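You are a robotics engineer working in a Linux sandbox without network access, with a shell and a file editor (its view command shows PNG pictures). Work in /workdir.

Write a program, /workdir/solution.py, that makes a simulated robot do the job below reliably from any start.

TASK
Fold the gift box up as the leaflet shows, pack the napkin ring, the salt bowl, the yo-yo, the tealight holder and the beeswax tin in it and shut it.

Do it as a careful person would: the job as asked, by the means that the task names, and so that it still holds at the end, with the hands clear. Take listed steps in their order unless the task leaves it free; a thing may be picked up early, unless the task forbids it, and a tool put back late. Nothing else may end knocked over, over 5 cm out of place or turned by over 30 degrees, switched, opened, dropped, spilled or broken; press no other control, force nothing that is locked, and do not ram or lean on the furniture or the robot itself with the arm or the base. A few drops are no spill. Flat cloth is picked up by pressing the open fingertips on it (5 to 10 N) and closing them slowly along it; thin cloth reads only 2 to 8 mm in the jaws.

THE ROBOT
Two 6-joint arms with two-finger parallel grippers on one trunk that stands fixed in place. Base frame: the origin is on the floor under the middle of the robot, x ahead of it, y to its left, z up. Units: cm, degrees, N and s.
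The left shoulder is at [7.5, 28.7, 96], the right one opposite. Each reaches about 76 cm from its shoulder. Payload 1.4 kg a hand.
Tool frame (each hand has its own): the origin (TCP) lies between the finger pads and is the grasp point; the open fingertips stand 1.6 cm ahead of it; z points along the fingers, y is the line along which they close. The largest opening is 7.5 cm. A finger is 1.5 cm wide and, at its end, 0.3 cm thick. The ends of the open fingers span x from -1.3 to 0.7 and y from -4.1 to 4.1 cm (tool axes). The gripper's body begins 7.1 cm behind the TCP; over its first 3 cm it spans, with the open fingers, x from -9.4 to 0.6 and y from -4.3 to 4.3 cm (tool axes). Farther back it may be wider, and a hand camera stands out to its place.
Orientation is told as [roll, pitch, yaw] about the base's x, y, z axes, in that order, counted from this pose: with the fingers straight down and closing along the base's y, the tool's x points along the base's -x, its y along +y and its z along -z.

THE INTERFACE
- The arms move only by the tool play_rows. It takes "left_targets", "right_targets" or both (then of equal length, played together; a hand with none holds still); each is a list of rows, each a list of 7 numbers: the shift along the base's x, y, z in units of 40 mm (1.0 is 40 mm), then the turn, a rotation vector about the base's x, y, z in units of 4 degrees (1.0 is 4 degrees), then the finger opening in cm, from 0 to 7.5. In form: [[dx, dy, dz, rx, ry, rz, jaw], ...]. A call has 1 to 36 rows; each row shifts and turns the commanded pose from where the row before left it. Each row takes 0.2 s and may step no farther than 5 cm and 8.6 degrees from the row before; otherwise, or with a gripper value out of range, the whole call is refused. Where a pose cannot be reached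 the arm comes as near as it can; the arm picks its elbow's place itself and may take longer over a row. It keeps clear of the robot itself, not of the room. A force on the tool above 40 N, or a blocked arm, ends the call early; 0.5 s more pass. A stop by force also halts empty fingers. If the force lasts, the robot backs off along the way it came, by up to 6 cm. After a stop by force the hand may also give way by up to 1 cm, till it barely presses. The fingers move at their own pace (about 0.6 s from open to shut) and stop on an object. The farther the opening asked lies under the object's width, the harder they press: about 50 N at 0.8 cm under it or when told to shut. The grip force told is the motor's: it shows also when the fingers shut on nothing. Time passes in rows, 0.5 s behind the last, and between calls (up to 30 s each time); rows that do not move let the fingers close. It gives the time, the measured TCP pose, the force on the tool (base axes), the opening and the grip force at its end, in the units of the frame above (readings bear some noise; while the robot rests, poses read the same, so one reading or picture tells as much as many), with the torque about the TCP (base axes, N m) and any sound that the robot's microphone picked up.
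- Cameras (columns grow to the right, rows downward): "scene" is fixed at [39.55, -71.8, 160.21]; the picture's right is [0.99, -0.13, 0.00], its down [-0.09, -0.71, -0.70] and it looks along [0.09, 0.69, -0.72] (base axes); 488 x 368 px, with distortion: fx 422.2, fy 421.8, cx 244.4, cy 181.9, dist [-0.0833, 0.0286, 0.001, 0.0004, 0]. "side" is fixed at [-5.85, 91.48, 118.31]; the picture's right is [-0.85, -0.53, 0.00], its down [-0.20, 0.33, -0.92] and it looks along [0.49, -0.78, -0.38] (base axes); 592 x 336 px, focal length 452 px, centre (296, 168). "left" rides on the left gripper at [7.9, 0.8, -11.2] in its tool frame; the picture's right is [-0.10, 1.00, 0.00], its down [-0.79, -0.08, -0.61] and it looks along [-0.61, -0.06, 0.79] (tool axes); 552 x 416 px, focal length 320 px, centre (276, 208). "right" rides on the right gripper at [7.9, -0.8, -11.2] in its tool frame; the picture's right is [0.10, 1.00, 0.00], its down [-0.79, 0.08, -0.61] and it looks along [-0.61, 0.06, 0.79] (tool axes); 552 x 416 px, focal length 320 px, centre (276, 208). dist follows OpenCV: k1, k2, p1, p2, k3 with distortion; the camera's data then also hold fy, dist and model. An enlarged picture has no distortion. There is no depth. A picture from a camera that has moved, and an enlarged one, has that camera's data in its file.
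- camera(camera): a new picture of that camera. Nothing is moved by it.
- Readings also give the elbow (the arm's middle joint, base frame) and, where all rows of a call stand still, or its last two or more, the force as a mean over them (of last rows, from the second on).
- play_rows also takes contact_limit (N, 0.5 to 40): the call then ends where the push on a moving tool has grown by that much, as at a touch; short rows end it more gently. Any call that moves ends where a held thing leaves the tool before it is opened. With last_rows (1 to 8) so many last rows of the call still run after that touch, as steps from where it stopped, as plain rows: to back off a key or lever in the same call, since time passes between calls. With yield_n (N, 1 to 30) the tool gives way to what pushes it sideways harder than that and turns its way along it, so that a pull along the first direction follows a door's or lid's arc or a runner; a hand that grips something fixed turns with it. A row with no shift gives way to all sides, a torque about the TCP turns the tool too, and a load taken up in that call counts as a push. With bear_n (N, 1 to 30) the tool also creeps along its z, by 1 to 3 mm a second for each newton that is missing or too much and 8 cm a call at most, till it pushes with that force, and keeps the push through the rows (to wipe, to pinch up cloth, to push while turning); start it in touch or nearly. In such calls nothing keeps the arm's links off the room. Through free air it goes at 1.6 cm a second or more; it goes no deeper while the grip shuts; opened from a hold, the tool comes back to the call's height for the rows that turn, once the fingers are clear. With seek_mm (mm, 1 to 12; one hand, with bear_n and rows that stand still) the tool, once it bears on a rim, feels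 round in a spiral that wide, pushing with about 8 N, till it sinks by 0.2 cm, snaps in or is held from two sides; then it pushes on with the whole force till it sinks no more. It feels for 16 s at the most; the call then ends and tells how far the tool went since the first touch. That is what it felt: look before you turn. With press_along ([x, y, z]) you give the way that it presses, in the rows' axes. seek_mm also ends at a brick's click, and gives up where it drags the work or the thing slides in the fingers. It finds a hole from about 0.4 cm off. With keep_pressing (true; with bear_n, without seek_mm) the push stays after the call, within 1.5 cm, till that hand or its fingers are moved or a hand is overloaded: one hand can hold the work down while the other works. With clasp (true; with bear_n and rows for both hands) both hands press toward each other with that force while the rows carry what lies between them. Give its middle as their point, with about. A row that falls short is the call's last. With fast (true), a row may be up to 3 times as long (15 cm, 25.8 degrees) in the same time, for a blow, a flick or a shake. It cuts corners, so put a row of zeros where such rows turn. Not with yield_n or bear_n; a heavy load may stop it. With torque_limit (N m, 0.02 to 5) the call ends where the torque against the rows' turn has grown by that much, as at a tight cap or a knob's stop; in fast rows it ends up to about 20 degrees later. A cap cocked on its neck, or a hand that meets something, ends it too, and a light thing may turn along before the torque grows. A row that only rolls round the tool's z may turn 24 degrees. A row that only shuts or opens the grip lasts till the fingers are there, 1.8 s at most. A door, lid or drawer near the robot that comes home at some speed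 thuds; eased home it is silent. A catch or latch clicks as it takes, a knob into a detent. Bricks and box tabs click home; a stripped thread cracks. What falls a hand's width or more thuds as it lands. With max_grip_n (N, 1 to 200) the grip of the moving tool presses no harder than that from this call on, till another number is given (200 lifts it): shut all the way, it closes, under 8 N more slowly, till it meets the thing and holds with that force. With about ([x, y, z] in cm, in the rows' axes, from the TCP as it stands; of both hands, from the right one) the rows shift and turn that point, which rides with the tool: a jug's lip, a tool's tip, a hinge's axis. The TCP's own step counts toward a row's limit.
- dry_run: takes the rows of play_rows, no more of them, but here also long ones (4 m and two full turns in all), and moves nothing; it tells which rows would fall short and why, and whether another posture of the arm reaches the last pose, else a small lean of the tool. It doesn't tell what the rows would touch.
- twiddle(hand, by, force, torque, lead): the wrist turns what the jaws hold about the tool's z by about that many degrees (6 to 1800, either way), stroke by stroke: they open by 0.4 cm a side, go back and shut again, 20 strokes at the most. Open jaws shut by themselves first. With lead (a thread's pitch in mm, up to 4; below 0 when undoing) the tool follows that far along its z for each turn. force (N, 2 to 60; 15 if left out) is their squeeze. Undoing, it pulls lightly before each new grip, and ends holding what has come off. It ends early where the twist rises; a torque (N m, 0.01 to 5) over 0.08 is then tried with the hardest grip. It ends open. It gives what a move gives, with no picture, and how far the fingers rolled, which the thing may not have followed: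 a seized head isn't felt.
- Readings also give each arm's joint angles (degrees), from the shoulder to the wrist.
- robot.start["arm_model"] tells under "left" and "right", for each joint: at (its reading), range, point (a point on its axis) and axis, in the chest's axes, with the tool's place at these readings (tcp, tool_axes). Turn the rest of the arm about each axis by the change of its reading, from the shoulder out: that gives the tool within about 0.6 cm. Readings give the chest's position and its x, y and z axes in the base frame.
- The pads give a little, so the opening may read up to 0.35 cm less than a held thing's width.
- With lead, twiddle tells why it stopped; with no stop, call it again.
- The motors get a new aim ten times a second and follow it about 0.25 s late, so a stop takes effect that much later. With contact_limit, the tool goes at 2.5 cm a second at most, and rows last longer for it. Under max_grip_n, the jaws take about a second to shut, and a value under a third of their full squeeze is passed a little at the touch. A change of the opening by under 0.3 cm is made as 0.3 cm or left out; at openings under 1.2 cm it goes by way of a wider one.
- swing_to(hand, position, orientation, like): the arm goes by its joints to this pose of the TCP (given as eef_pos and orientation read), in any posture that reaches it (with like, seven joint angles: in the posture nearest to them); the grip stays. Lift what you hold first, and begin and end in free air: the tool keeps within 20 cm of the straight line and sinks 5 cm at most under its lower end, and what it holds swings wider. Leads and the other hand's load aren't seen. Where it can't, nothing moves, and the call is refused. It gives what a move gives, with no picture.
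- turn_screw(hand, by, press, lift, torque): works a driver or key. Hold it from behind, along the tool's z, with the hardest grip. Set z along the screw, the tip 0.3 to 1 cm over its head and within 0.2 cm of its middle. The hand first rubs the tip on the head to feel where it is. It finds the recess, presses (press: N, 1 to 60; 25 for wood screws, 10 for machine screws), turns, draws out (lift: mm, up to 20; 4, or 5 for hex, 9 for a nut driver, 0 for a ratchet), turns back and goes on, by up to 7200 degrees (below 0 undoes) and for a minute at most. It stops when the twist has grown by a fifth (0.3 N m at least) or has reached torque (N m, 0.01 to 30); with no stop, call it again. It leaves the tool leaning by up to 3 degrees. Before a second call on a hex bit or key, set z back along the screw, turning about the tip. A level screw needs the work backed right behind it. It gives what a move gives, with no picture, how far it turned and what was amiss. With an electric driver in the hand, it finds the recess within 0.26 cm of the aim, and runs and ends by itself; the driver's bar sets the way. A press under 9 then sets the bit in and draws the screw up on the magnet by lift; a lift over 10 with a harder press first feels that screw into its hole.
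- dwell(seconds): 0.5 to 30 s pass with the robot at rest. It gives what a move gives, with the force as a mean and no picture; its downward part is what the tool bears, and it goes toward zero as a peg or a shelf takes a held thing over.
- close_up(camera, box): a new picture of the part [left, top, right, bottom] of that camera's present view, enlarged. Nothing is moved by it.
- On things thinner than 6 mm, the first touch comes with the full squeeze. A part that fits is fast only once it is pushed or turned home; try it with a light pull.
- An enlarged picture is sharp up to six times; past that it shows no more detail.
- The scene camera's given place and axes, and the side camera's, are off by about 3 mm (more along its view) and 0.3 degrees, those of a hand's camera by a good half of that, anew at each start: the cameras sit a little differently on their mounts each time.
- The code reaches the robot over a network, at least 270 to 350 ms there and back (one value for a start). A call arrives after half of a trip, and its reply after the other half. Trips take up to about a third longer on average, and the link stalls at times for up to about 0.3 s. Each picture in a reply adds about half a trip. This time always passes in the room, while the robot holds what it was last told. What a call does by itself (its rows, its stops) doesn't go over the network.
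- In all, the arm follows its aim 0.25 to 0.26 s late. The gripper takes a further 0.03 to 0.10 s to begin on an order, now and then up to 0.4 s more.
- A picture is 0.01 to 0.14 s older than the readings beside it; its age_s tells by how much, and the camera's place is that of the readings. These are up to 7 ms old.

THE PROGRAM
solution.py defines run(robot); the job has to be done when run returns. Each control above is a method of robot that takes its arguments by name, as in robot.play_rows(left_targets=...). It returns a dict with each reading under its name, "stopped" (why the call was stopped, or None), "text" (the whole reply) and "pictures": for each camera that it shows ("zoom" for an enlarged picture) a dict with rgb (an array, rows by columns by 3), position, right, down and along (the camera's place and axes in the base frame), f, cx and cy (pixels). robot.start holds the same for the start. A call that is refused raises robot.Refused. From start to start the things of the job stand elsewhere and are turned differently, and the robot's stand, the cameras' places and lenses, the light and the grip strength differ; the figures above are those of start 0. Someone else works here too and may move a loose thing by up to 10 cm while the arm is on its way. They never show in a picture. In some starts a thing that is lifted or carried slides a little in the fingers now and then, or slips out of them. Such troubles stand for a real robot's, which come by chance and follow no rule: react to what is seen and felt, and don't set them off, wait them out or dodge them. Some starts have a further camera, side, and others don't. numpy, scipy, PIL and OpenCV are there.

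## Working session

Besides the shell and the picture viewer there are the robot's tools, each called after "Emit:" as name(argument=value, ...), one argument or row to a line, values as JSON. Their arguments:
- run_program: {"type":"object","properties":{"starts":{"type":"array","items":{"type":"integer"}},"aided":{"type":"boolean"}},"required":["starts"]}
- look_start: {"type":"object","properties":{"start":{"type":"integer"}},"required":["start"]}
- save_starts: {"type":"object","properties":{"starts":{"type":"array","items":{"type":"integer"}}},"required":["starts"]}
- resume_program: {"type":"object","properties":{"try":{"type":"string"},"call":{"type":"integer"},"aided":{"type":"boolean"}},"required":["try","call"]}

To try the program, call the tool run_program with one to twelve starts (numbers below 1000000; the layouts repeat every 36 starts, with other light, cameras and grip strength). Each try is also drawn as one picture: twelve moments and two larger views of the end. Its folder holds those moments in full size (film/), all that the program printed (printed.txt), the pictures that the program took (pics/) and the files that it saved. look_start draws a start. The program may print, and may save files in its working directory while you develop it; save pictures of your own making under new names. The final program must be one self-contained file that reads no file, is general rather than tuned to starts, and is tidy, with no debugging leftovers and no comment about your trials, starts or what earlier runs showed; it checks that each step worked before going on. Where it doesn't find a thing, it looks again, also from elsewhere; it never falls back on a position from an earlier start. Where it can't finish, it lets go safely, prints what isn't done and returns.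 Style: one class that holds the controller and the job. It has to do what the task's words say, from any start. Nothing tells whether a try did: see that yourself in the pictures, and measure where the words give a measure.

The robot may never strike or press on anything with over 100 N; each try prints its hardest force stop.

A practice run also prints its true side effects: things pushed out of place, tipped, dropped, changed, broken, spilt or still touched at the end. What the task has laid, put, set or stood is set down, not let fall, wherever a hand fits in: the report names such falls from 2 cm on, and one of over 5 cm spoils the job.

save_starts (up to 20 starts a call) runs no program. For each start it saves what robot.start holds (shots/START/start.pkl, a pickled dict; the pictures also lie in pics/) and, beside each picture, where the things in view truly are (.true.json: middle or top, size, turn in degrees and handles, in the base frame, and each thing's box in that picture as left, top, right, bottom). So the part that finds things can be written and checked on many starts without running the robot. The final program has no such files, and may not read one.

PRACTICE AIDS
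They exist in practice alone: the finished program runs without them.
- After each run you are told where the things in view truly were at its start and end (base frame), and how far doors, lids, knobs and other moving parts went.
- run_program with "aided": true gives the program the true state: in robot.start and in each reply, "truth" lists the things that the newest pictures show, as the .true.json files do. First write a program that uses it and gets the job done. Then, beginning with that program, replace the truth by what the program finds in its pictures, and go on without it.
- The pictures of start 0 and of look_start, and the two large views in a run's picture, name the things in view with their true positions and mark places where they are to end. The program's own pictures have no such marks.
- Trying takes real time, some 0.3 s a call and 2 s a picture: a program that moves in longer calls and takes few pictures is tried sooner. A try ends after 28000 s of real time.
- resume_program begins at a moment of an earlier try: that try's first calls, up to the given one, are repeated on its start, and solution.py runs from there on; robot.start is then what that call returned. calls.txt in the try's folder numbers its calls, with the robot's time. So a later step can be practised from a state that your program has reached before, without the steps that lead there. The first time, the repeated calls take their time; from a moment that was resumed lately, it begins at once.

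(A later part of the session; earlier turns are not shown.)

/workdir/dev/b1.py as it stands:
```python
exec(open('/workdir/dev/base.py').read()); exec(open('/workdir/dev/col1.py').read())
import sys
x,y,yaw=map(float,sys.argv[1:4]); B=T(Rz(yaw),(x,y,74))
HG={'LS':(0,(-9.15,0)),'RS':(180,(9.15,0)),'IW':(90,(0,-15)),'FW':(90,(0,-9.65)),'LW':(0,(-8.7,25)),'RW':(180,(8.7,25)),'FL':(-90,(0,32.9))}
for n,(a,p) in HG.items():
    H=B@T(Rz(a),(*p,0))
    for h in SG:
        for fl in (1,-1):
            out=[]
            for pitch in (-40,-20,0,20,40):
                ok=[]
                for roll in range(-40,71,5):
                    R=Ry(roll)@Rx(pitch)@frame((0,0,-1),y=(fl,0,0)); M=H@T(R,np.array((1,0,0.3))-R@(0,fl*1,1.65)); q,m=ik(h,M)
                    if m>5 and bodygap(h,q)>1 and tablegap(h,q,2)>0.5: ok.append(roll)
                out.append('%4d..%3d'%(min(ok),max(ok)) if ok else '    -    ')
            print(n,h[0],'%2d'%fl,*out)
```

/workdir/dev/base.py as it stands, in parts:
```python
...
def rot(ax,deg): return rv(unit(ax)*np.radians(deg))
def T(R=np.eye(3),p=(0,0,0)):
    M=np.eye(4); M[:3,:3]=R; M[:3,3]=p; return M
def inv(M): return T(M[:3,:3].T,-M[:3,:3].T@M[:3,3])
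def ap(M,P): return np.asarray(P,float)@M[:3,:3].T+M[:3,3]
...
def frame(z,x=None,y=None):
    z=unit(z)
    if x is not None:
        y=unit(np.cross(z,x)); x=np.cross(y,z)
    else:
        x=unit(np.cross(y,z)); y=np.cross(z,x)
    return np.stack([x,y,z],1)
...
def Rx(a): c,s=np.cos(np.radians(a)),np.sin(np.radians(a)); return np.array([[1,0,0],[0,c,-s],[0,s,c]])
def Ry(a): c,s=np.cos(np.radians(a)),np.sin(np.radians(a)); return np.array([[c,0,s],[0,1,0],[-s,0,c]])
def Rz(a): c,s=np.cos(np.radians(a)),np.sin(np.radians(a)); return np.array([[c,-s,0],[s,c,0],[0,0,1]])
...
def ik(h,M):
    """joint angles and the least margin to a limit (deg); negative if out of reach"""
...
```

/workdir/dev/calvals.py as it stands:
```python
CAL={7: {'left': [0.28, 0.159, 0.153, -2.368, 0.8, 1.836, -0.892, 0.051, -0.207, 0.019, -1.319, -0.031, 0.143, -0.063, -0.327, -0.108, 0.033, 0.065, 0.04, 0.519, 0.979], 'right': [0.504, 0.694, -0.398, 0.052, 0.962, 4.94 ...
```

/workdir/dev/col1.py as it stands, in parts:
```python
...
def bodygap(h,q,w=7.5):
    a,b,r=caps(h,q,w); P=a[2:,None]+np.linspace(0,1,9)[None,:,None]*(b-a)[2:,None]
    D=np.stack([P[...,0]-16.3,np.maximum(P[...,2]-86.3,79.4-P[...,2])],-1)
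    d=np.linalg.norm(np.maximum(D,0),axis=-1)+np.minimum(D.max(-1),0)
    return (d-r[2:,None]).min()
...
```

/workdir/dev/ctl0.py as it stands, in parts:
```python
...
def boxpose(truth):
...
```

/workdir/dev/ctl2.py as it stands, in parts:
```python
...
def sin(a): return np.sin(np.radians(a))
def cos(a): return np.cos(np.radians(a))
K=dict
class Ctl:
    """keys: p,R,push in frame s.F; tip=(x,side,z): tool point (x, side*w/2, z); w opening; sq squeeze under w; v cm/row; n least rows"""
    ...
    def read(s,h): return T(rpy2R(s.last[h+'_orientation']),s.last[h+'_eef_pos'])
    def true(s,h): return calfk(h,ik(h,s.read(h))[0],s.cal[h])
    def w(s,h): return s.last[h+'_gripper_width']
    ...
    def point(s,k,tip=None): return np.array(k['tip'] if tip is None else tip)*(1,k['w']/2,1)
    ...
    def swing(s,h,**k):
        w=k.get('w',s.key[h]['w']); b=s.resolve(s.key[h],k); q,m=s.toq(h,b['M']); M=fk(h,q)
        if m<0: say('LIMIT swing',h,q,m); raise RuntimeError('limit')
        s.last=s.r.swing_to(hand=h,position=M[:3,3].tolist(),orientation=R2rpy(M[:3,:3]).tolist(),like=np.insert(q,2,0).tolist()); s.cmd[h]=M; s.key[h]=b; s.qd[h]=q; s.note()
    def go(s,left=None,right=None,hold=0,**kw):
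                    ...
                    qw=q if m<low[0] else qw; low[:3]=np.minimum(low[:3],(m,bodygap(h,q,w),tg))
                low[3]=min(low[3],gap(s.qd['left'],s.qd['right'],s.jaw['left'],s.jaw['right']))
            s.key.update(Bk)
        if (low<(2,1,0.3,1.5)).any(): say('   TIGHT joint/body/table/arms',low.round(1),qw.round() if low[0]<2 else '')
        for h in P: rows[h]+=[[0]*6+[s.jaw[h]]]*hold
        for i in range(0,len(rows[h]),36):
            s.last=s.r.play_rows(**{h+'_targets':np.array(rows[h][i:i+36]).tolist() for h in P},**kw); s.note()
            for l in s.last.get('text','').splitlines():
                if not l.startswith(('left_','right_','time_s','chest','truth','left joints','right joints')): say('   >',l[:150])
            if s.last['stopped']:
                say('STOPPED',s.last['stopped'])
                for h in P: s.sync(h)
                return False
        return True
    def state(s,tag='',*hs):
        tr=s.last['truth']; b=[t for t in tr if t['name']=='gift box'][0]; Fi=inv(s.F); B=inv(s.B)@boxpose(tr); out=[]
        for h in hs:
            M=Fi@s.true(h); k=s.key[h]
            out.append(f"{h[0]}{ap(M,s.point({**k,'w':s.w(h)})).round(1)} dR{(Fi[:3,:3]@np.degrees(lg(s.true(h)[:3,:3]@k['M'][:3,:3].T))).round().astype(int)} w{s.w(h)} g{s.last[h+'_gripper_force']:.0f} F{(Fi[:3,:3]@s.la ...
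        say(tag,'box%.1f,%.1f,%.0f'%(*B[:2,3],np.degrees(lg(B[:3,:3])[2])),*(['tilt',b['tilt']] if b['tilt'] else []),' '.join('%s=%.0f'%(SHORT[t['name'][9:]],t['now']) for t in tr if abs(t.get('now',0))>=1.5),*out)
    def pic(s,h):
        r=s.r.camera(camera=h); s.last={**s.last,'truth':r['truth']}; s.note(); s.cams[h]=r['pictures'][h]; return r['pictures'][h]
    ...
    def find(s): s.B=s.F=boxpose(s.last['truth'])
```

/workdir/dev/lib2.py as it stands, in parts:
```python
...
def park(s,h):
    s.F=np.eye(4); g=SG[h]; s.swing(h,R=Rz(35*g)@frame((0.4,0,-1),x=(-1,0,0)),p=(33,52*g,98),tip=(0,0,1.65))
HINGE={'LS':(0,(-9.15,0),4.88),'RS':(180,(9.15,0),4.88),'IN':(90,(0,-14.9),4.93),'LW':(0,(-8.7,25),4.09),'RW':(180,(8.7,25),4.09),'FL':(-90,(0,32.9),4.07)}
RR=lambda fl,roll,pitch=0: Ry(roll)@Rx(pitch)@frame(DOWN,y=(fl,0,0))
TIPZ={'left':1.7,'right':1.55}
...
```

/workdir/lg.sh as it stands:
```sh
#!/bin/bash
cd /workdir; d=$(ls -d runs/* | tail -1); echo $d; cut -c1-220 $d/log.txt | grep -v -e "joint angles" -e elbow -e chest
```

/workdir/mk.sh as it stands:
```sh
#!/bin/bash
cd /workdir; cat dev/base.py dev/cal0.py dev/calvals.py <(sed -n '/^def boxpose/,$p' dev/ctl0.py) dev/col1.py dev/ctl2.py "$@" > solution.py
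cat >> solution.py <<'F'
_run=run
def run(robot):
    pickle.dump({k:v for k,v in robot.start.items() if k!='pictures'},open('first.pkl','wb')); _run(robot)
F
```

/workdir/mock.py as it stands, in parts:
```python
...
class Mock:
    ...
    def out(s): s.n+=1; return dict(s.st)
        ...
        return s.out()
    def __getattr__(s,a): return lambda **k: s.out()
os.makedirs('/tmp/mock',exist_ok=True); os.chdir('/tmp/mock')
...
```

```bash
cd /workdir; tail -3 runs/049_start7/calls.txt; python3 dev/b1.py 38.5 8.5 0 | grep -e LW -e RW -e FL; echo; python3 dev/b1.py 36 -8 0 | grep -e LW -e RW -e FL; echo;  python3 dev/b1.py 38 22 0 | grep -e 'LW l' -e 'RW l' -e 'FL l'; cat dev/f1.py; cat runs/040_start7/log.txt | grep -v '>' | cut -c1-200
```

```text
139 383.4 s play_rows
140 386.0 s play_rows
141 396.9 s dwell
LW l  1   25.. 40  -30.. 45  -25.. 45  -35.. 50     -    
LW l -1     -      -35.. 45  -30.. 45  -25.. 45  -30.. 45
LW r  1     -         -         -         -         -    
LW r -1     -         -         -         -      -35..-25
RW l  1  -20.. 60  -20.. 55  -20.. 60  -15.. 50     -    
RW l -1     -      -20.. 50  -20.. 60  -20.. 60  -15.. 10
RW r  1     -         -         -         -         -    
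RW r -1     -         -         -         -         -    
FL l  1     -         -         -         -         -    
FL l -1     -      -25.. 50  -40.. 65  -40.. 65  -40.. 60
FL r  1     -         -         -         -         -    
FL r -1     -         -         -         -         -    

LW l  1  -15.. 55  -25.. 50  -25.. 45  -25.. 40     -    
LW l -1     -      -20.. 50    0.. 50   30.. 40     -    
LW r  1     -         -         -         -         -    
LW r -1     -         -      -25..-25  -25.. 20  -20.. 55
RW l  1     -      -15.. 65  -25.. 60  -30.. 50     -    
RW l -1     -      -15.. 50  -20.. 65  -25.. 55  -30.. 55
RW r  1   -5.. 60   20.. 65   60.. 65     -         -    
RW r -1     -         -         -         -         -    
FL l  1     -         -         -         -         -    
FL l -1     -      -35.. 40  -40.. 60  -40.. 65  -40.. 60
FL r  1     -         -       50.. 65   15.. 50     -    
FL r -1     -         -       35.. 65   20.. 65   15.. 60

LW l  1     -         -       20.. 45  -30.. 50     -    
LW l -1     -      -35.. 35  -30.. 40  -30.. 50  -25.. 55
RW l  1  -25.. 55  -20.. 60  -15.. 65   -5.. 50     -    
RW l -1     -      -25.. 50  -20.. 60     -         -    
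FL l  1     -         -         -         -         -    
FL l -1     -        0.. 50  -25.. 65  -40.. 65  -40.. 55
def run(robot):
    s=Ctl(robot,CAL[7]); h='left'; go=lambda *k,**kw: s.go(**{h:list(k)},**kw)
    R=lambda roll,pitch=-30: Ry(roll)@Rx(pitch)@frame(DOWN,y=(1,0,0))
    s.F=s.B@T(p=(-9.15,0,0)); tip=(0.6,1,1.7)
    go(K(by=(0,0,3)),K(R=R(0),p=(2.6,0,2),tip=tip,w=7.5),K(p=(2.6,0,0.1),v=0.4),K(p=(2.6,0,0.3),push=(0,0,-8))); s.state('down',h)
    go(K(w=6.9,sq=3),hold=2,max_grip_n=6); go(K(push=(0,0,-16)),max_grip_n=10); s.state('closed',h)
    for r in (10,20,30,40):
        go(K(R=R(r),w=s.w(h),deg=3)); s.state('roll%d'%r,h)
    for w in np.arange(s.w(h),1,-1):
        go(K(w=w,sq=0,n=3),max_grip_n=30); s.state('close',h)
    s.zoom('scene',(0,0,2),10)
    for r in (50,58):
        go(K(R=R(r,-38),deg=3)); s.state('roll%d'%r,h)
    for t in (5,20): s.last=robot.dwell(seconds=t); s.state('held',h)
    go(K(w=7.5,n=12),K(R=R(10)),K(push=(0,0,0))); s.state('open',h)
    go(K(by=(0,0,7))); s.state('free',h)
LS m4.3 l1 p0 bit:0/7.0/15/2.0 22:6/2.6/0/1.9 box-0.6,-0.2,-0 LS=6
LS m4.3 l1 p0 bit:6/7.1/9/2.1 22:12/6.0/0/2.0 box0.0,-0.0,-0 LS=12
LS m4.3 l1 p-25 bit:12/7.1/10/2.2 42:62/4.9/1/1.2 50:63/4.4/13/0.5 box1.3,0.3,1 LS=27
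LS m4.3 l1 p-25 bit:28/7.1/8/2.5 42:89/4.6/5/2.3 50:81/4.0/9/0.7 box0.8,0.2,1 LS=43
LS m4.3 l1 p-25 bit:56/5.5/2/2.6 42:134/0.2/54/1.1 50:142/0.3/10/1.3 box0.2,-0.1,0 LS=81
carried box-0.3,-0.0,0 LS=81
RS m6.0 l-1 p0 bit:0/6.2/15/1.4 22:8/4.6/0/1.9 box0.2,-0.0,0 RS=8 LS=81
RS m6.0 l-1 p0 bit:10/7.0/6/2.4 42:14/4.0/0/1.9 50:14/0.0/0/1.9 box-0.4,-0.0,-0 RS=14 LS=80
RS m6.0 l-1 p0 bit:15/6.8/7/2.3 42:14/3.2/0/1.3 50:14/0.0/2/1.5 box-0.8,-0.0,-1 RS=14 LS=80
RS m6.0 l-1 p0 bit:16/6.8/7/2.2 42:50/4.4/15/0.8 50:59/4.4/14/0.8 box-1.4,0.1,-1 RS=26 LS=80
RS m5.4 l-1 p0 bit:27/7.0/6/2.9 42:65/4.3/2/0.9 50:74/4.2/9/0.9 box-1.8,0.1,-2 RS=37 LS=79
RS m4.0 l-1 p0 bit:52/5.5/4/2.6 42:131/1.4/0/2.8 50:141/0.3/6/2.1 box-0.4,-0.1,-0 RS=79 LS=79
LIMIT swing left [ -16.44    2.11  135.37   45.37   89.56 -118.7 ] -0.7012822550635605
```

```bash
cd /workdir && cat > dev/lib3.py <<'E'
def stroke(s,n,h,fl,N=16,G=10,slide=0.25,step=8,top=40,p1=0,final=58,wait=10):
    a,p,L=HINGE[n]; s.pic(h); s.find(); H=s.F=s.B@T(Rz(a),(*p,0)); a0=s.ang.get(n,0); d=min(3.2,7.15-L*cos(a0)); first=a0<6; r0=-4 if first else 0; tr=[]
    go=lambda *k,**kw: s.go(**{h:list(k)},**kw); R=lambda r: RR(fl,r,p1); tip=(-0.6*np.sign(p1)*fl,fl,TIPZ[h])
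    def note(r): tr.append('%s:%.0f/%.1f/%d/%.1f'%(r,s.ang.get(n,0),s.w(h),s.last[h+'_gripper_force'],ap(inv(boxpose(s.last['truth'])@T(Rz(a),(*p,0)))@s.true(h),(0,fl*s.w(h)/2,1.7))[0]))
    go(K(R=R(r0*.7),p=(d,0,1.5+L*sin(a0)),w=7.5,sq=0,tip=tip),K(p=(d,0,1.2)),K(p=(d,0,0.1),v=0.4),K(R=R(r0),p=(d,0,0.3),push=(0,0,-N)),K(w=d+L*cos(a0)-0.3,sq=6,n=2),hold=1,max_grip_n=G); note('bit')
    d=s.w(h)+0.15-L*cos(a0); v0=max(0,L*sin(a0)-0.3); keys=[]; up=False
    for r in np.arange(r0+step,top+1,step):
        d=max(d-slide,1); e=min(d*sin(r)+v0,L); keys.append(K(R=R(r),p=(d,0,0.3),w=d*cos(r)+np.sqrt(L*L-e*e),sq=0.3,deg=8.2))
        if e>L*sin(55): up=True; break
    go(*keys,hold=0 if up else wait,max_grip_n=200); note(r)
    if up:
        go(K(R=R(35),p=(1.2,0,0.3),w=0.3,deg=4,n=6),max_grip_n=30); note('face')
        go(K(R=R(final),p=(0.8,0,0.6),push=(0,0,-8),deg=4),hold=wait); note(final)
    go(K(w=s.w(h),sq=0),K(R=R(0),w=7.5,p=(3,0,0.6),push=(0,0,0)),K(by=(0,0,6))); s.pic(h); s.state(f"{n} {h[0]}{fl} p{p1} "+' '.join(tr))
    return up
def fold2(s,n,h,fl,p1=0,**kw):
    a,p,L=HINGE[n]; s.find(); s.F=s.B@T(Rz(a),(*p,0)); s.swing(h,R=RR(fl,0),p=(2,0,9),tip=(0,fl,1.7),w=s.jaw[h])
    for k in range(6):
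        if stroke(s,n,h,fl,p1=p1 if s.ang.get(n,0)>25 else 0,**kw): break
E
cat > dev/f7.py <<'E'
def run(robot):
    s=Ctl(robot,CAL[7]); park(s,'right')
    fold2(s,'RW','left',1,final=60); fold2(s,'FL','left',-1,final=40); fold2(s,'LW','left',1,p1=20,final=52)
E
./mk.sh dev/lib2.py dev/lib3.py dev/f7.py && sed -i 's/def __getattr__(s,a): return lambda \*\*k: s.out()/def __getattr__(s,a): return lambda **k: s.out()/' mock.py && python3 mock.py 7 48
```

```text
mock ok 94 calls
```

Emit:
resume_program(
  try="049_start7",
  call=141,
  aided=true,
)

```text
start 7: the program ran to its end; ended at 613 s after 94 calls; force stops 1, the hardest at 40 N; side effects: none; picture: runs/050_start7/film.png
truly, at the start (base frame, cm): gift box middle [42.7, 7.7, 74.1], turned 23.0 degrees; napkin ring middle [27.1, -15.5, 75.2], turned 51.0 degrees; gift box inside top [42.7, 7.9, 74.3], turned 23.0 degrees; salt bowl middle [35.4, -21.7, 75.2], turned -157.0 degrees; yo-yo middle [56.1, -23.1, 75.2], turned 11.0 degrees; tealight holder middle [25.9, -23.5, 75.2], turned -94.0 degrees; beeswax tin middle [42.2, -41.3, 75.0], turned 75.0 degrees; gift box left side middle [32.1, 3.1, 74.1], turned to 0.0 degrees (shut 90.0, open 0.0); gift box left front ear middle [37.0, -8.1, 74.1], turned to -0.0 degrees (shut 90.0, open 0.0); gift box left back ear middle [27.3, 14.2, 74.1], turned to 0.0 degrees (shut 90.0, open 0.0); gift box front wall middle [47.6, -3.4, 74.1], turned to -0.0 degrees (shut 90.0, open 0.0); gift box back wall middle [37.9, 18.8, 74.1], turned to -0.0 degrees (shut 90.0, open 0.0); gift box wall top middle [48.7, -6.0, 74.1], turned to -0.0 degrees (shut 90.0, open 0.0); gift box inner wall middle [49.8, -8.5, 74.1], turned to 0.0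 degrees (shut 90.0, open 0.0); gift box left lid wing middle [23.5, 25.6, 74.1], turned to 0.0 degrees (shut 90.0, open 0.0); gift box right side middle [53.4, 12.3, 74.1], turned to 0.0 degrees (shut 90.0, open 0.0)
truly, at the end (base frame, cm): gift box middle [37.9, 6.3, 74.2], turned 2.0 degrees; napkin ring middle [27.1, -15.5, 75.2], turned 51.0 degrees; gift box inside top [37.9, 6.5, 74.3], turned 2.0 degrees; salt bowl middle [35.4, -21.7, 75.2], turned -157.0 degrees; yo-yo middle [56.1, -23.1, 75.2], turned 11.0 degrees; tealight holder middle [25.9, -23.5, 75.2], turned -94.0 degrees; beeswax tin middle [42.2, -41.3, 75.0], turned 75.0 degrees; gift box left lid wing middle [26.5, 30.0, 74.2], turned to 0.3 degrees (shut 90.0, open 0.0); gift box lid middle [37.1, 30.1, 74.1], turned to 0.0 degrees (shut 90.0, open 0.0); gift box lid flap middle [36.7, 41.2, 74.2], turned to 0.1 degrees (shut 90.0, open 0.0); gift box left back ear middle [31.3, 15.4, 76.5], turned to 91.3 degrees (shut 90.0, open 0.0); gift box back wall middle [37.5, 18.5, 74.2], turned to -0.0 degrees (shut 90.0, open 0.0); gift box right lid wing middle [47.7, 30.8, 74.2], turned to 0.6 degrees (shut 90.0, open 0.0); gift box right back ear middle [44.0, 15.9, 76.6], turned to 89.5 degrees (shut 90.0, open 0.0); gift box left side middle [28.8, 6.0, 76.6], turned to 91.0 degrees (shut 90.0, open 0.0); gift box right side middle [47.1, 6.7, 76.6], turned to 89.1 degrees (shut 90.0, open 0.0)
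truly, parts that move: gift box left side turns from 90 (shut) to 0 (open) degrees: 0 at the start, 0 to 91.5 on the way, 91 at the end; gift box left front ear turns from 90 (shut) to 0 (open) degrees: -0 at the start, -0 to 89.6 on the way, 89.6 at the end; gift box left back ear turns from 90 (shut) to 0 (open) degrees: 0 at the start, 0 to 92.2 on the way, 91.3 at the end; gift box front wall turns from 90 (shut) to 0 (open) degrees: -0 at the start, -0 to 89.6 on the way, 89.4 at the end; gift box back wall turns from 90 (shut) to 0 (open) degrees: -0 at the start, -0.1 to -0 on the way, -0 at the end; gift box wall top turns from 90 (shut) to 0 (open) degrees: -0 at the start, -0 to 88.2 on the way, 88.2 at the end; gift box inner wall turns from 90 (shut) to 0 (open) degrees: 0 at the start, 0 to 101.4 on the way, 90.9 at the end; gift box left lid wing turns from 90 (shut) to 0 (open) degrees: 0 at the start, 0 to 0.4 on the way, 0.3 at the end
```

```bash
cd /workdir && ./lg.sh
```

```text
runs/050_start7
RW l1 p0 bit:0/6.3/7/2.2 36:0/4.5/0/2.7 box0.1,-0.0,0 RBE=90 LBE=92 RS=89 LS=91
RW l1 p0 bit:0/6.3/13/2.3 36:0/4.5/0/1.7 box-0.2,-0.1,1 RBE=90 LBE=92 RS=89 LS=91
RW l1 p0 bit:0/6.6/6/2.4 36:1/4.8/0/2.4 box-0.1,-0.0,0 RBE=90 LBE=92 RS=89 LS=91
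RW l1 p0 bit:1/6.4/12/2.3 36:0/4.6/0/2.3 box-0.1,-0.0,0 RBE=90 LBE=92 RS=89 LS=91
RW l1 p0 bit:1/6.4/11/2.3 36:0/4.5/0/1.8 box-0.1,-0.0,1 RBE=90 LBE=92 RS=89 LS=91
RW l1 p0 bit:0/6.4/9/2.2 36:1/4.6/0/2.3 box-0.0,-0.0,0 RBE=90 LBE=92 RS=89 LS=91
FL l-1 p0 bit:0/6.7/7/2.7 36:0/4.8/0/1.9 box0.0,-0.3,0 RBE=90 LBE=92 RS=89 LS=91
FL l-1 p0 bit:0/6.9/9/2.8 36:0/5.0/0/2.2 box0.0,-0.3,-0 RBE=90 LBE=92 RS=89 LS=91
FL l-1 p0 bit:0/6.9/10/2.9 36:0/4.9/0/2.1 box0.0,-0.3,0 RBE=90 LBE=92 RS=89 LS=91
FL l-1 p0 bit:0/6.9/11/2.9 36:0/5.0/0/2.1 box0.0,-0.3,-0 RBE=90 LBE=92 RS=89 LS=91
FL l-1 p0 bit:0/6.8/8/2.8 36:0/4.9/0/2.0 box0.0,-0.3,-0 RBE=90 LBE=91 RS=89 LS=91
FL l-1 p0 bit:0/6.8/7/2.8 36:0/4.9/0/2.0 box0.0,-0.4,0 RBE=90 LBE=91 RS=89 LS=91
LW l1 p0 bit:0/6.7/13/2.4 36:0/4.8/0/1.9 box0.0,-0.1,-1 LBE=91 RBE=90 LS=91 RS=89
   > stops so far: 1, the hardest at 40 N
   > stopped in row 3 (left hand): the force on the tool passed its limit at 40 N (the readings are from after the stop); the commanded pose is now the mea
STOPPED stopped in row 3 (left hand): the force on the tool passed its limit at 40 N (the readings are from after the stop); the commanded pose is now the measured one
   > stops so far: 1, the hardest at 40 N
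LW l1 p0 bit:0/6.9/15/2.7 36:0/6.2/0/2.1 box0.1,-0.0,-0 LBE=91 RBE=90 LS=91 RS=89
   > stops so far: 1, the hardest at 40 N
   > stops so far: 1, the hardest at 40 N
   > stops so far: 1, the hardest at 40 N
LW l1 p0 bit:0/6.8/8/2.6 36:0/4.9/0/2.0 box-0.0,0.0,-1 LBE=91 RBE=90 LS=91 RS=89
   > stops so far: 1, the hardest at 40 N
   > stops so far: 1, the hardest at 40 N
   > stops so far: 1, the hardest at 40 N
LW l1 p0 bit:0/7.0/6/2.4 36:0/5.0/0/2.9 box-0.1,0.0,0 LBE=91 RBE=90 LS=91 RS=89
   > stops so far: 1, the hardest at 40 N
   > stops so far: 1, the hardest at 40 N
   > stops so far: 1, the hardest at 40 N
LW l1 p0 bit:0/7.1/6/2.6 36:0/5.1/0/3.1 box-0.1,-0.0,0 LBE=91 RBE=90 LS=91 RS=89
   > stops so far: 1, the hardest at 40 N
   > stops so far: 1, the hardest at 40 N
   > stops so far: 1, the hardest at 40 N
LW l1 p0 bit:0/7.1/6/2.6 36:0/5.1/0/3.0 box-0.2,0.0,0 LBE=91 RBE=90 LS=91 RS=89
```

```bash
cd /workdir
sed -i "s/'left joints','right joints'))/'left joints','right joints','stops so far'))/" dev/ctl2.py
cat > dev/lib3.py <<'E'
def arc(s,h,axis,point,deg,step=5,**kw):
    M=inv(s.F)@s.key[h]['M']; p=ap(M,s.point(s.key[h])); n=int(np.ceil(abs(deg)/step)); point=np.array(point,float)
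    return [K(R=rot(axis,a)@M[:3,:3],p=point+rot(axis,a)@(p-point),**kw) for a in np.arange(1,n+1)/n*deg]
E
cat > dev/f7.py <<'E'
def run(robot):
    s=Ctl(robot,CAL[7]); park(s,'right'); s.find(); h='left'; go=lambda *k,**kw: s.go(**{h:list(k)},**kw)
    R=Rz(90)@RR(-1,0,0)
    s.swing(h,R=R,p=(0,-9.3,8),tip=(0,0,1.7)); go(K(w=4,sq=0),K(p=(0,-9.3,1.8)),K(w=0,n=3),hold=2,max_grip_n=40); s.state('grip',h)
    go(*arc(s,h,(-1,0,0),(0,9.65,0.15),45,push=(0,0,-2))); s.state('45',h)
    go(*arc(s,h,(-1,0,0),(0,9.65,0.15),46,push=(0,0,-5))); s.state('90',h)
    s.last=robot.dwell(seconds=20); s.pic('scene'); s.state('held',h)
    go(*arc(s,h,(-1,0,0),(0,9.65,0.15),-91,push=(0,0,0))); s.state('down',h)
    go(K(w=4,n=2),K(by=(0,-2,7))); s.pic('scene'); s.state('free')
E
./mk.sh dev/lib2.py dev/lib3.py dev/f7.py && python3 mock.py 7 50
cat > dev/b2.py <<'E'
exec(open('/workdir/dev/base.py').read()); exec(open('/workdir/dev/col1.py').read())
import sys,itertools
def wingpose(Lid,sx,th,cone,fl,r=2.6,l=14):
    Hh=Lid@T(Ry(-sx*th),(sx*8.7,0,0)); z=np.array((-sx*np.sin(np.radians(cone)),-np.cos(np.radians(cone)),0)); R=frame(z,y=(0,0,fl))
    return Hh@T(R,np.array((sx*r,l,0))-1.65*z), R[0,0]*sx
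for x,y,yaw in ((35,8,0),(38,8,0),(42,8,0),(38,8,15),(42,8,15)):
  for bw in (40,52,65):
    Lid=T(Rz(yaw),(x,y,74))@T(Rx(bw),(0,9.65,0.15))@T(p=(0,4.9,0)); out=[]
    for sx in (-1,1):
      for fl in (1,-1):
        out.append('|%s %s'%('LW' if sx<0 else 'RW','slope-out' if wingpose(Lid,sx,0,0,fl)[1]<0 else 'slope-in'))
        for cone in (0,15,30):
            m=[ik('left',wingpose(Lid,sx,th,cone,fl)[0]) for th in range(0,161,10)]
            out.append('%4d'%min(min(a[1],bodygap('left',a[0],1)*5) for a in m))
    print(x,y,yaw,bw,*out)
E
python3 dev/b2.py
```

```text
LIMIT swing left [  46.58   39.66   84.11   58.28   88.26 -134.06] -16.060052495775523
    pickle.dump({k:v for k,v in robot.start.items() if k!='pictures'},open('first.pkl','wb')); _run(robot)
                                                                                               ~~~~^^^^^^^
  File "/workdir/solution.py", line 257, in run
    s.swing(h,R=R,p=(0,-9.3,8),tip=(0,0,1.7)); go(K(w=4,sq=0),K(p=(0,-9.3,1.8)),K(w=0,n=3),hold=2,max_grip_n=40); s.state('grip',h)
    ~~~~~~~^^^^^^^^^^^^^^^^^^^^^^^^^^^^^^^^^^
  File "/workdir/solution.py", line 149, in swing
    if m<0: say('LIMIT swing',h,q,m); raise RuntimeError('limit')
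                                      ^^^^^^^^^^^^^^^^^^^^^^^^^^^
RuntimeError: limit

35 8 0 40 |LW slope-out  -60  -59  -53 |LW slope-in   12    8    0 |RW slope-in  -27  -19  -46 |RW slope-out  -57  -61  -56
35 8 0 52 |LW slope-out  -57  -53  -59 |LW slope-in   -5   -8  -11 |RW slope-in  -41  -34  -37 |RW slope-out  -61  -47  -48
35 8 0 65 |LW slope-out  -61  -50  -59 |LW slope-in  -28  -29  -31 |RW slope-in  -56  -49  -45 |RW slope-out  -44  -34  -45
38 8 0 40 |LW slope-out  -58  -56  -56 |LW slope-in    7    5   -2 |RW slope-in  -29  -22  -45 |RW slope-out  -60  -59  -79
38 8 0 52 |LW slope-out  -61  -59  -51 |LW slope-in   -9  -10  -12 |RW slope-in  -43  -35  -43 |RW slope-out  -59  -46  -71
38 8 0 65 |LW slope-out  -60  -55  -58 |LW slope-in  -30  -30  -31 |RW slope-in  -56  -50  -45 |RW slope-out  -44  -34  -68
42 8 0 40 |LW slope-out  -58  -60  -61 |LW slope-in    3    2   -7 |RW slope-in  -31  -35  -61 |RW slope-out  -61  -76 -110
42 8 0 52 |LW slope-out  -56  -57  -59 |LW slope-in  -13  -13  -13 |RW slope-in  -44  -36  -52 |RW slope-out  -58  -66 -102
42 8 0 65 |LW slope-out  -58  -58  -55 |LW slope-in  -32  -31  -31 |RW slope-in  -57  -50  -50 |RW slope-out  -43  -62  -99
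38 8 15 40 |LW slope-out  -60  -58  -54 |LW slope-in    1   -1   -4 |RW slope-in  -39  -28  -21 |RW slope-out  -60  -43  -38
38 8 15 52 |LW slope-out  -56  -46  -48 |LW slope-in  -25  -24  -24 |RW slope-in  -55  -44  -37 |RW slope-out  -44  -29  -35
38 8 15 65 |LW slope-out  -36  -12    6 |LW slope-in  -57  -51  -47 |RW slope-in  -59  -61  -54 |RW slope-out  -27  -16  -33
42 8 15 40 |LW slope-out  -61  -57  -53 |LW slope-in   -8   -7   -7 |RW slope-in  -43  -31  -29 |RW slope-out  -58  -38  -44
42 8 15 52 |LW slope-out  -57  -57  -31 |LW slope-in  -32  -28  -26 |RW slope-in  -58  -46  -38 |RW slope-out  -42  -27  -41
42 8 15 65 |LW slope-out  -38  -21   -3 |LW slope-in  -57  -51  -47 |RW slope-in  -60  -61  -55 |RW slope-out  -27  -21  -49
```

```bash
cd /workdir && cat > dev/b2.py <<'E'
exec(open('/workdir/dev/base.py').read()); exec(open('/workdir/dev/col1.py').read())
import sys,itertools
def pose(H,th,cone,sl,r=2.6):
    # H: hinge frame, x inward, y along hinge, z inner normal. cone: signed angle of the fingers from +x toward y
    z=np.array((np.cos(np.radians(cone)),np.sin(np.radians(cone)),0)); R=frame(z,y=(0,0,sl))
    return H@T(Ry(th))@T(R,np.array((-r,0,0))-1.65*z), R[0,0]
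for x,y,yaw in ((35,8,0),(42,8,0),(38,8,15),(38,0,0)):
  for bw in (40,52):
    Lid=T(Rz(yaw),(x,y,74))@T(Rx(bw),(0,9.65,0.15))@T(p=(0,4.9,0))
    for n,H,cs in (('LW',Lid@T(p=(-8.7,13,0)),(-90,-70,-50,-30,-10)),('RW',Lid@T(Rz(180),(8.7,13,0)),(105,90,70,50,30)),('FL',Lid@T(Rz(-90),(0,18.35,0)),(-20,0,25,50,70))):
      out=[]
      for sl in (1,-1):
        out.append('| sl%d'%sl)
        for cone in cs:
            ok=[th for th in range(-30,161,5) for a in [ik('left',pose(H,th,cone,sl)[0])] if a[1]>5 and bodygap('left',a[0],1)>1]
            lo=hi=0
            while hi+5 in ok: hi+=5
            while lo-5 in ok: lo-=5
            out.append('%d%s:%s'%(cone,'o' if pose(H,0,cone,sl)[1]>-0.01 else 'i','%d..%d'%(lo,hi) if 0 in ok else '-'))
      print(x,y,yaw,bw,n,*out)
E
python3 dev/b2.py
```

```text
35 8 0 40 LW | sl1 -90o:- -70o:- -50o:- -30o:- -10o:- | sl-1 -90i:-30..160 -70i:-15..160 -50i:- -30i:- -10i:-
35 8 0 40 RW | sl1 105i:- 90i:- 70i:- 50i:- 30i:- | sl-1 105o:-30..65 90o:- 70o:- 50o:- 30o:-
35 8 0 40 FL | sl1 -20o:- 0o:- 25i:- 50i:- 70i:- | sl-1 -20i:- 0o:- 25o:-15..135 50o:-25..130 70o:-25..45
35 8 0 52 LW | sl1 -90o:- -70o:- -50o:- -30o:- -10o:- | sl-1 -90i:-30..145 -70i:-30..135 -50i:-15..120 -30i:- -10i:-
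35 8 0 52 RW | sl1 105i:- 90i:- 70i:- 50i:- 30i:- | sl-1 105o:-30..90 90o:-30..100 70o:- 50o:- 30o:-
35 8 0 52 FL | sl1 -20o:- 0o:- 25i:- 50i:- 70i:- | sl-1 -20i:- 0o:- 25o:-30..115 50o:-30..120 70o:-30..75
42 8 0 40 LW | sl1 -90o:- -70o:- -50o:- -30o:- -10o:- | sl-1 -90i:-30..155 -70i:-30..150 -50i:0..130 -30i:- -10i:-
42 8 0 40 RW | sl1 105i:- 90i:- 70i:- 50i:- 30i:- | sl-1 105o:-30..50 90o:- 70o:- 50o:- 30o:-
42 8 0 40 FL | sl1 -20o:- 0o:- 25i:- 50i:- 70i:- | sl-1 -20i:- 0o:- 25o:-20..130 50o:-30..130 70o:-20..110
42 8 0 52 LW | sl1 -90o:- -70o:- -50o:- -30o:- -10o:- | sl-1 -90i:-30..140 -70i:-30..130 -50i:-15..120 -30i:- -10i:-
42 8 0 52 RW | sl1 105i:- 90i:- 70i:- 50i:- 30i:- | sl-1 105o:-30..80 90o:- 70o:- 50o:- 30o:-
42 8 0 52 FL | sl1 -20o:- 0o:- 25i:- 50i:- 70i:- | sl-1 -20i:- 0o:- 25o:-30..120 50o:-30..125 70o:-30..110
38 8 15 40 LW | sl1 -90o:- -70o:- -50o:- -30o:- -10o:- | sl-1 -90i:-30..75 -70i:0..145 -50i:- -30i:- -10i:-
38 8 15 40 RW | sl1 105i:- 90i:- 70i:- 50i:- 30i:- | sl-1 105o:-30..85 90o:-30..100 70o:- 50o:- 30o:-
38 8 15 40 FL | sl1 -20o:- 0o:- 25i:- 50i:- 70i:- | sl-1 -20i:- 0o:-5..95 25o:-25..120 50o:-30..130 70o:-
38 8 15 52 LW | sl1 -90o:- -70o:- -50o:- -30o:- -10o:- | sl-1 -90i:-30..125 -70i:-30..110 -50i:-15..85 -30i:- -10i:-
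38 8 15 52 RW | sl1 105i:- 90i:- 70i:- 50i:- 30i:- | sl-1 105o:-30..105 90o:-30..115 70o:- 50o:- 30o:-
38 8 15 52 FL | sl1 -20o:- 0o:- 25i:- 50i:- 70i:- | sl-1 -20i:- 0o:-15..65 25o:-30..95 50o:-30..115 70o:-
38 0 0 40 LW | sl1 -90o:- -70o:- -50o:- -30o:- -10o:- | sl-1 -90i:-30..140 -70i:-15..135 -50i:- -30i:- -10i:-
38 0 0 40 RW | sl1 105i:- 90i:- 70i:- 50i:- 30i:- | sl-1 105o:-30..90 90o:-30..105 70o:- 50o:- 30o:-
38 0 0 40 FL | sl1 -20o:- 0o:- 25i:- 50i:- 70i:- | sl-1 -20i:- 0o:0..90 25o:-30..120 50o:-30..130 70o:-
38 0 0 52 LW | sl1 -90o:- -70o:- -50o:- -30o:- -10o:- | sl-1 -90i:-30..120 -70i:-30..110 -50i:-15..95 -30i:- -10i:-
38 0 0 52 RW | sl1 105i:- 90i:- 70i:- 50i:- 30i:- | sl-1 105o:-30..105 90o:-30..115 70o:- 50o:- 30o:-
38 0 0 52 FL | sl1 -20o:- 0o:- 25i:- 50i:- 70i:- | sl-1 -20i:- 0o:-15..55 25o:-30..100 50o:-30..115 70o:-5..115
```

```bash
cd /workdir && cat >> dev/lib3.py <<'E'
def lidframe(s,bw=None): return s.B@T(Rx(s.ang['BW'] if bw is None else bw),(0,9.65,0.15))@T(Rx(s.ang.get('LID',0)),(0,4.9,0))
def airfold(s,n,cone,top,wait=15,r=2.6):
    h='left'; go=lambda *k,**kw: s.go(**{h:list(k)},**kw)
    s.F=lidframe(s)@{'LW':T(p=(-8.7,13.3,0)),'RW':T(Rz(180),(8.7,13.3,0)),'FL':T(Rz(-90),(0,18.35,0))}[n]
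    z=np.array((cos(cone),sin(cone),0)); R=frame(z,y=(0,0,-1)); p=np.array((-r,0,0)); up={'LW':(0,1,0),'RW':(0,-1,0),'FL':(-1,0,0)}[n]; up=np.array(up)*(5 if n=='FL' else 11)
    go(K(R=R,p=p+up,tip=(0,0,1.7),w=6,sq=0),K(p=p),K(w=0,n=4),hold=2,max_grip_n=40); s.state(n+' grip',h)
    for k in range(2): go(*arc(s,h,(0,1,0),(0,0,0),top/2)); s.state(n+' roll',h)
    s.last=s.r.dwell(seconds=wait); s.pic('scene')
    go(*arc(s,h,(0,1,0),(0,0,0),-top*0.38),K(w=4,n=2),K(by=up if n!='FL' else (-5*cos(top*.62),0,5*sin(top*.62)))); s.state(n+' free',h)
E
cat > dev/f7.py <<'E'
def run(robot):
    s=Ctl(robot,CAL[7]); park(s,'right'); s.find(); h='left'; go=lambda *k,**kw: s.go(**{h:list(k)},**kw)
    R=Rz(90)@RR(1,0,0)
    s.swing(h,R=R,p=(0,-9.3,8),tip=(0,0,1.7)); go(K(w=4,sq=0),K(p=(0,-9.3,1.8)),K(w=0,n=3),hold=2,max_grip_n=40); s.state('grip',h)
    go(*arc(s,h,(-1,0,0),(0,9.65,0.15),45,push=(0,0,-2))); s.state('45',h)
    go(*arc(s,h,(-1,0,0),(0,9.65,0.15),46,push=(0,0,-4))); s.state('90',h)
    s.last=robot.dwell(seconds=20); s.pic('scene'); s.state('held',h)
    go(*arc(s,h,(-1,0,0),(0,9.65,0.15),-91,push=(0,0,0))); s.state('down',h)
    go(K(w=4,n=2),K(by=(0,-2,7)),K(p=(-3,8,27),R=Rz(90)@RR(1,0,-25)),K(p=(-3,30,30))); s.pic('scene'); s.state('free'); s.ang.setdefault('BW',52); s.ang['BW']=s.ang['BW'] or 52
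    s.find(); s.swing('right',R=Rz(90)@RR(1,0),p=(0,-9.3,8),tip=(0,0,1.55)); s.go(right=[K(w=4,sq=0),K(p=(0,-9.3,1.2)),K(w=0,n=3),K(push=(0,0,-6))],max_grip_n=40)
    airfold(s,'LW',-50,110); airfold(s,'RW',97,90); airfold(s,'FL',40,110,r=1.8)
E
./mk.sh dev/lib2.py dev/lib3.py dev/f7.py && python3 mock.py 7 50
```

```text
45 box0.0,0.0,0 WT=88 IW=91 FW=89 RFE=90 LFE=90 RS=89 LS=91 RBE=90 LBE=92 l[-0.1 -2.1 14. ] dR[1 0 0] w0.0 g0 F[-1  1  0]
LIMIT left 8 [-10.24  56.75  81.35 110.4   10.1  -70.66] -25.604533792426977
    go(*arc(s,h,(-1,0,0),(0,9.65,0.15),46,push=(0,0,-4))); s.state('90',h)
    ~~^^^^^^^^^^^^^^^^^^^^^^^^^^^^^^^^^^^^^^^^^^^^^^^^^^^
  File "/workdir/solution.py", line 264, in <lambda>
    s=Ctl(robot,CAL[7]); park(s,'right'); s.find(); h='left'; go=lambda *k,**kw: s.go(**{h:list(k)},**kw)
                                                                                 ~~~~^^^^^^^^^^^^^^^^^^^^
  File "/workdir/solution.py", line 163, in go
    if m<-8: say('LIMIT',h,j,q,m); raise RuntimeError('limit')
                                   ^^^^^^^^^^^^^^^^^^^^^^^^^^^
RuntimeError: limit
```

```bash
cd /workdir && sed -i 's/    R=Rz(90)@RR(1,0,0)/    R=Rz(90)@RR(1,0,-25)/' dev/f7.py && ./mk.sh dev/lib2.py dev/lib3.py dev/f7.py && python3 mock.py 7 50
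```

```text
LW free box0.0,0.0,0 WT=88 IW=91 FW=89 RFE=90 LFE=90 RS=89 LS=91 RBE=90 LBE=92 l[-0.9 11.   2.4] dR[0 0 0] w4.0 g0 F[-1  0 -1]
LIMIT left 0 [-21.57  58.83  22.16 104.97  52.67 -15.25] -16.971504266625843
45 box0.0,0.0,0 WT=88 IW=91 FW=89 RFE=90 LFE=90 RS=89 LS=91 RBE=90 LBE
   TIGHT joint/body/table/arms [-6.   9.8 13.  39.8] [-16.  39. 145. -
    go(K(R=R,p=p+up,tip=(0,0,1.7),w=6,sq=0),K(p=p),K(w=0,n=4),hold=2,max_grip_n=40); s.state(n+' grip',h)
    ~~^^^^^^^^^^^^^^^^^^^^^^^^^^^^^^^^^^^^^^^^^^^^^^^^^^^^^^^^^^^^^^^^^^^^^^^^^^^^^
  File "/workdir/solution.py", line 256, in <lambda>
    h='left'; go=lambda *k,**kw: s.go(**{h:list(k)},**kw)
                                 ~~~~^^^^^^^^^^^^^^^^^^^^
  File "/workdir/solution.py", line 163, in go
    if m<-8: say('LIMIT',h,j,q,m); raise RuntimeError('limit')
                                   ^^^^^^^^^^^^^^^^^^^^^^^^^^^
RuntimeError: limit
```

```bash
cd /workdir && sed -i "s/(5 if n=='FL' else 11)/4.5/" dev/lib3.py && python3 - <<'E'
s=open('/workdir/dev/f7.py').read()
s=s.replace("airfold(s,'LW',-50,110); airfold(s,'RW',97,90); airfold(s,'FL',40,110,r=1.8)","""airfold(s,'LW',-50,110)
    s.F=lidframe(s); R=frame((0.6,-0.8,0),y=(0,0,-1)); go(K(p=(-10,24,0),R=R),K(p=(8,24,0)))
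    airfold(s,'RW',100,90); s.F=lidframe(s); go(K(p=(11,19,0),R=frame((0.3,-0.8,0),y=(0,0,-1))),K(p=(8,24,0),R=R)); airfold(s,'FL',40,110,r=1.8)""")
s=s.replace("K(p=(-3,8,27),R=Rz(90)@RR(1,0,-25))","K(p=(-3,8,27),R=Rz(90)@RR(1,0,-45))")
open('/workdir/dev/f7.py','w').write(s)
E
./mk.sh dev/lib2.py dev/lib3.py dev/f7.py && python3 mock.py 7 50; grep TIGHT /tmp/mock/log.txt
```

```text
45 box0.0,0.0,0 WT=88 IW=91 FW=89 RFE=90 LFE=90 RS=89 LS=91 RBE=90 LBE
   TIGHT joint/body/table/arms [-6.   9.8 13.  39.8] [-16.  39. 145. -
--
RW roll box0.0,0.0,0 WT=88 IW=91 FW=89 RFE=90 LFE=90 RS=89 LS=91 RBE=9
   TIGHT joint/body/table/arms [-0.  26.2 14.6 20.2] [-14.  46.  54.  
mock ok 32 calls
   TIGHT joint/body/table/arms [-6.   9.8 13.  39.8] [-16.  39. 145. -88.   9.  91.]
   TIGHT joint/body/table/arms [-0.  26.2 14.6 20.2] [-14.  46.  54.  88.  43. -71.]
```

```bash
cd /workdir && sed -i 's/    R=Rz(90)@RR(1,0,-25)/    R=Rz(90)@RR(1,0,-38)/' dev/f7.py && ./mk.sh dev/lib2.py dev/lib3.py dev/f7.py && python3 mock.py 7 50; grep TIGHT /tmp/mock/log.txt
```

```text
45 box0.0,0.0,0 WT=88 IW=91 FW=89 RFE=90 LFE=90 RS=89 LS=91 RBE=90 LBE=92 l[-0.8 -2.  13.5] dR[1 2 0] w0.0 g0 F[-1  1  0]
LIMIT left 9 [-15.52  35.84 154.9  -96.55  22.98  88.99] -10.957682292760467
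    go(*arc(s,h,(-1,0,0),(0,9.65,0.15),46,push=(0,0,-4))); s.state('90',h)
    ~~^^^^^^^^^^^^^^^^^^^^^^^^^^^^^^^^^^^^^^^^^^^^^^^^^^^
  File "/workdir/solution.py", line 264, in <lambda>
    s=Ctl(robot,CAL[7]); park(s,'right'); s.find(); h='left'; go=lambda *k,**kw: s.go(**{h:list(k)},**kw)
                                                                                 ~~~~^^^^^^^^^^^^^^^^^^^^
  File "/workdir/solution.py", line 163, in go
    if m<-8: say('LIMIT',h,j,q,m); raise RuntimeError('limit')
                                   ^^^^^^^^^^^^^^^^^^^^^^^^^^^
RuntimeError: limit
```

```bash
cd /workdir && python3 - <<'E'
s=open('/workdir/dev/f7.py').read()
s=s.replace("R=Rz(90)@RR(1,0,-38)","R=RR(1,0,25)").replace("s.swing(h,R=R,p=(0,-9.3,8),tip=(0,0,1.7)); go(K(w=4,sq=0),K(p=(0,-9.3,1.8))","s.swing(h,R=R,p=(-9.15,-2,8),tip=(0,0,1.7)); go(K(w=4,sq=0),K(p=(-9.15,-2,1.5))")
s=s.replace("K(by=(0,-2,7)),K(p=(-3,8,27),R=Rz(90)@RR(1,0,-45)),K(p=(-3,30,30))","K(by=(0,0,7)),K(p=(-6,8,25),R=Rz(90)@RR(1,0,-45)),K(p=(-6,26,27))")
open('/workdir/dev/f7.py','w').write(s)
E
./mk.sh dev/lib2.py dev/lib3.py dev/f7.py && python3 mock.py 7 50; grep TIGHT /tmp/mock/log.txt
```

```text
RW roll box0.0,0.0,0 WT=88 IW=91 FW=89 RFE=90 LFE=90 RS=89 LS=91 RBE=9
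   TIGHT joint/body/table/arms [-0.  26.2 14.6 20.2] [-14.  46.  54.  
mock ok 32 calls
   TIGHT joint/body/table/arms [-0.  26.2 14.6 20.2] [-14.  46.  54.  88.  43. -71.]
```

Emit:
resume_program(
  try="049_start7",
  call=141,
  aided=true,
)

```text
start 7: the program crashed; ended at 487 s after 19 calls; force stops 0; side effects: gift box front is still touched; gift box inner is still touched; picture: runs/051_start7/film.png
truly, at the start (base frame, cm): gift box middle [42.7, 7.7, 74.1], turned 23.0 degrees; napkin ring middle [27.1, -15.5, 75.2], turned 51.0 degrees; gift box inside top [42.7, 7.9, 74.3], turned 23.0 degrees; salt bowl middle [35.4, -21.7, 75.2], turned -157.0 degrees; yo-yo middle [56.1, -23.1, 75.2], turned 11.0 degrees; tealight holder middle [25.9, -23.5, 75.2], turned -94.0 degrees; beeswax tin middle [42.2, -41.3, 75.0], turned 75.0 degrees; gift box left side middle [32.1, 3.1, 74.1], turned to 0.0 degrees (shut 90.0, open 0.0); gift box left front ear middle [37.0, -8.1, 74.1], turned to -0.0 degrees (shut 90.0, open 0.0); gift box left back ear middle [27.3, 14.2, 74.1], turned to 0.0 degrees (shut 90.0, open 0.0); gift box front wall middle [47.6, -3.4, 74.1], turned to -0.0 degrees (shut 90.0, open 0.0); gift box back wall middle [37.9, 18.8, 74.1], turned to -0.0 degrees (shut 90.0, open 0.0); gift box wall top middle [48.7, -6.0, 74.1], turned to -0.0 degrees (shut 90.0, open 0.0); gift box inner wall middle [49.8, -8.5, 74.1], turned to 0.0 degrees (shut 90.0, open 0.0); gift box left lid wing middle [23.5, 25.6, 74.1], turned to 0.0 degrees (shut 90.0, open 0.0); gift box right side middle [53.4, 12.3, 74.1], turned to 0.0 degrees (shut 90.0, open 0.0)
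truly, at the end (base frame, cm): gift box middle [39.3, 9.4, 74.1], turned 2.0 degrees; napkin ring middle [27.1, -15.5, 75.2], turned 51.0 degrees; gift box inside top [39.3, 9.5, 74.3], turned 2.0 degrees; salt bowl middle [35.4, -21.7, 75.2], turned -157.0 degrees; yo-yo middle [56.1, -23.1, 75.2], turned 11.0 degrees; tealight holder middle [25.9, -23.5, 75.2], turned -94.0 degrees; beeswax tin middle [42.2, -41.3, 75.0], turned 75.0 degrees; gift box front wall middle [39.7, -0.3, 76.6], turned to 89.7 degrees (shut 90.0, open 0.0); gift box wall top middle [39.6, 0.0, 79.0], turned to 90.6 degrees (shut 90.0, open 0.0); gift box lid flap middle [38.3, 41.7, 85.1], turned to 0.0 degrees (shut 90.0, open 0.0); gift box left side middle [30.2, 9.1, 76.6], turned to 90.6 degrees (shut 90.0, open 0.0); gift box right side middle [48.5, 9.7, 76.6], turned to 89.2 degrees (shut 90.0, open 0.0); gift box left back ear middle [32.7, 18.4, 76.6], turned to 90.9 degrees (shut 90.0, open 0.0); gift box right back ear middle [45.5, 18.9, 76.6], turned to 89.2 degrees (shut 90.0, open 0.0); gift box right lid wing middle [49.2, 32.3, 80.5], turned to 0.1 degrees (shut 90.0, open 0.0); gift box back wall middle [39.0, 21.2, 75.3], turned to 27.4 degrees (shut 90.0, open 0.0)
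truly, parts that move: gift box left side turns from 90 (shut) to 0 (open) degrees: 0 at the start, 0 to 91.6 on the way, 90.6 at the end; gift box left front ear turns from 90 (shut) to 0 (open) degrees: -0 at the start, -0 to -0 on the way, -0 at the end; gift box left back ear turns from 90 (shut) to 0 (open) degrees: 0 at the start, 0 to 92.2 on the way, 90.9 at the end; gift box front wall turns from 90 (shut) to 0 (open) degrees: -0 at the start, -0 to 89.7 on the way, 89.7 at the end; gift box back wall turns from 90 (shut) to 0 (open) degrees: -0 at the start, -0.3 to 77.7 on the way, 27.4 at the end; gift box wall top turns from 90 (shut) to 0 (open) degrees: -0 at the start, -0 to 90.6 on the way, 90.6 at the end; gift box inner wall turns from 90 (shut) to 0 (open) degrees: 0 at the start, 0 to 0 on the way, 0 at the end; gift box left lid wing turns from 90 (shut) to 0 (open) degrees: 0 at the start, 0 to 0.6 on the way, 0.5 at the end
Traceback (most recent call last):
  File "solution.py", line 278, in run
    pickle.dump({k:v for k,v in robot.start.items() if k!='pictures'},open('first.pkl','wb')); _run(robot)
                                                                                               ~~~~^^^^^^^
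  File "solution.py", line 275, in run
    airfold(s,'RW',100,90); s.F=lidframe(s); go(K(p=(11,19,0),R=frame((0.3,-0.8,0),y=(0,0,-1))),K(p=(8,24,0),R=R)); airfold(s,'FL',40,110,r=1.8)
    ~~~~~~~^^^^^^^^^^^^^^^
  File "solution.py", line 259, in airfold
    go(K(R=R,p=p+up,tip=(0,0,1.7),w=6,sq=0),K(p=p),K(w=0,n=4),hold=2,max_grip_n=40); s.state(n+' grip',h)
    ~~^^^^^^^^^^^^^^^^^^^^^^^^^^^^^^^^^^^^^^^^^^^^^^^^^^^^^^^^^^^^^^^^^^^^^^^^^^^^^
  File "solution.py", line 256, in <lambda>
    h='left'; go=lambda *k,**kw: s.go(**{h:list(k)},**kw)
                                 ~~~~^^^^^^^^^^^^^^^^^^^^
  File "solution.py", line 163, in go
    if m<-8: say('LIMIT',h,j,q,m); raise RuntimeError('limit')
                                   ^^^^^^^^^^^^^^^^^^^^^^^^^^^
RuntimeError: limit
```

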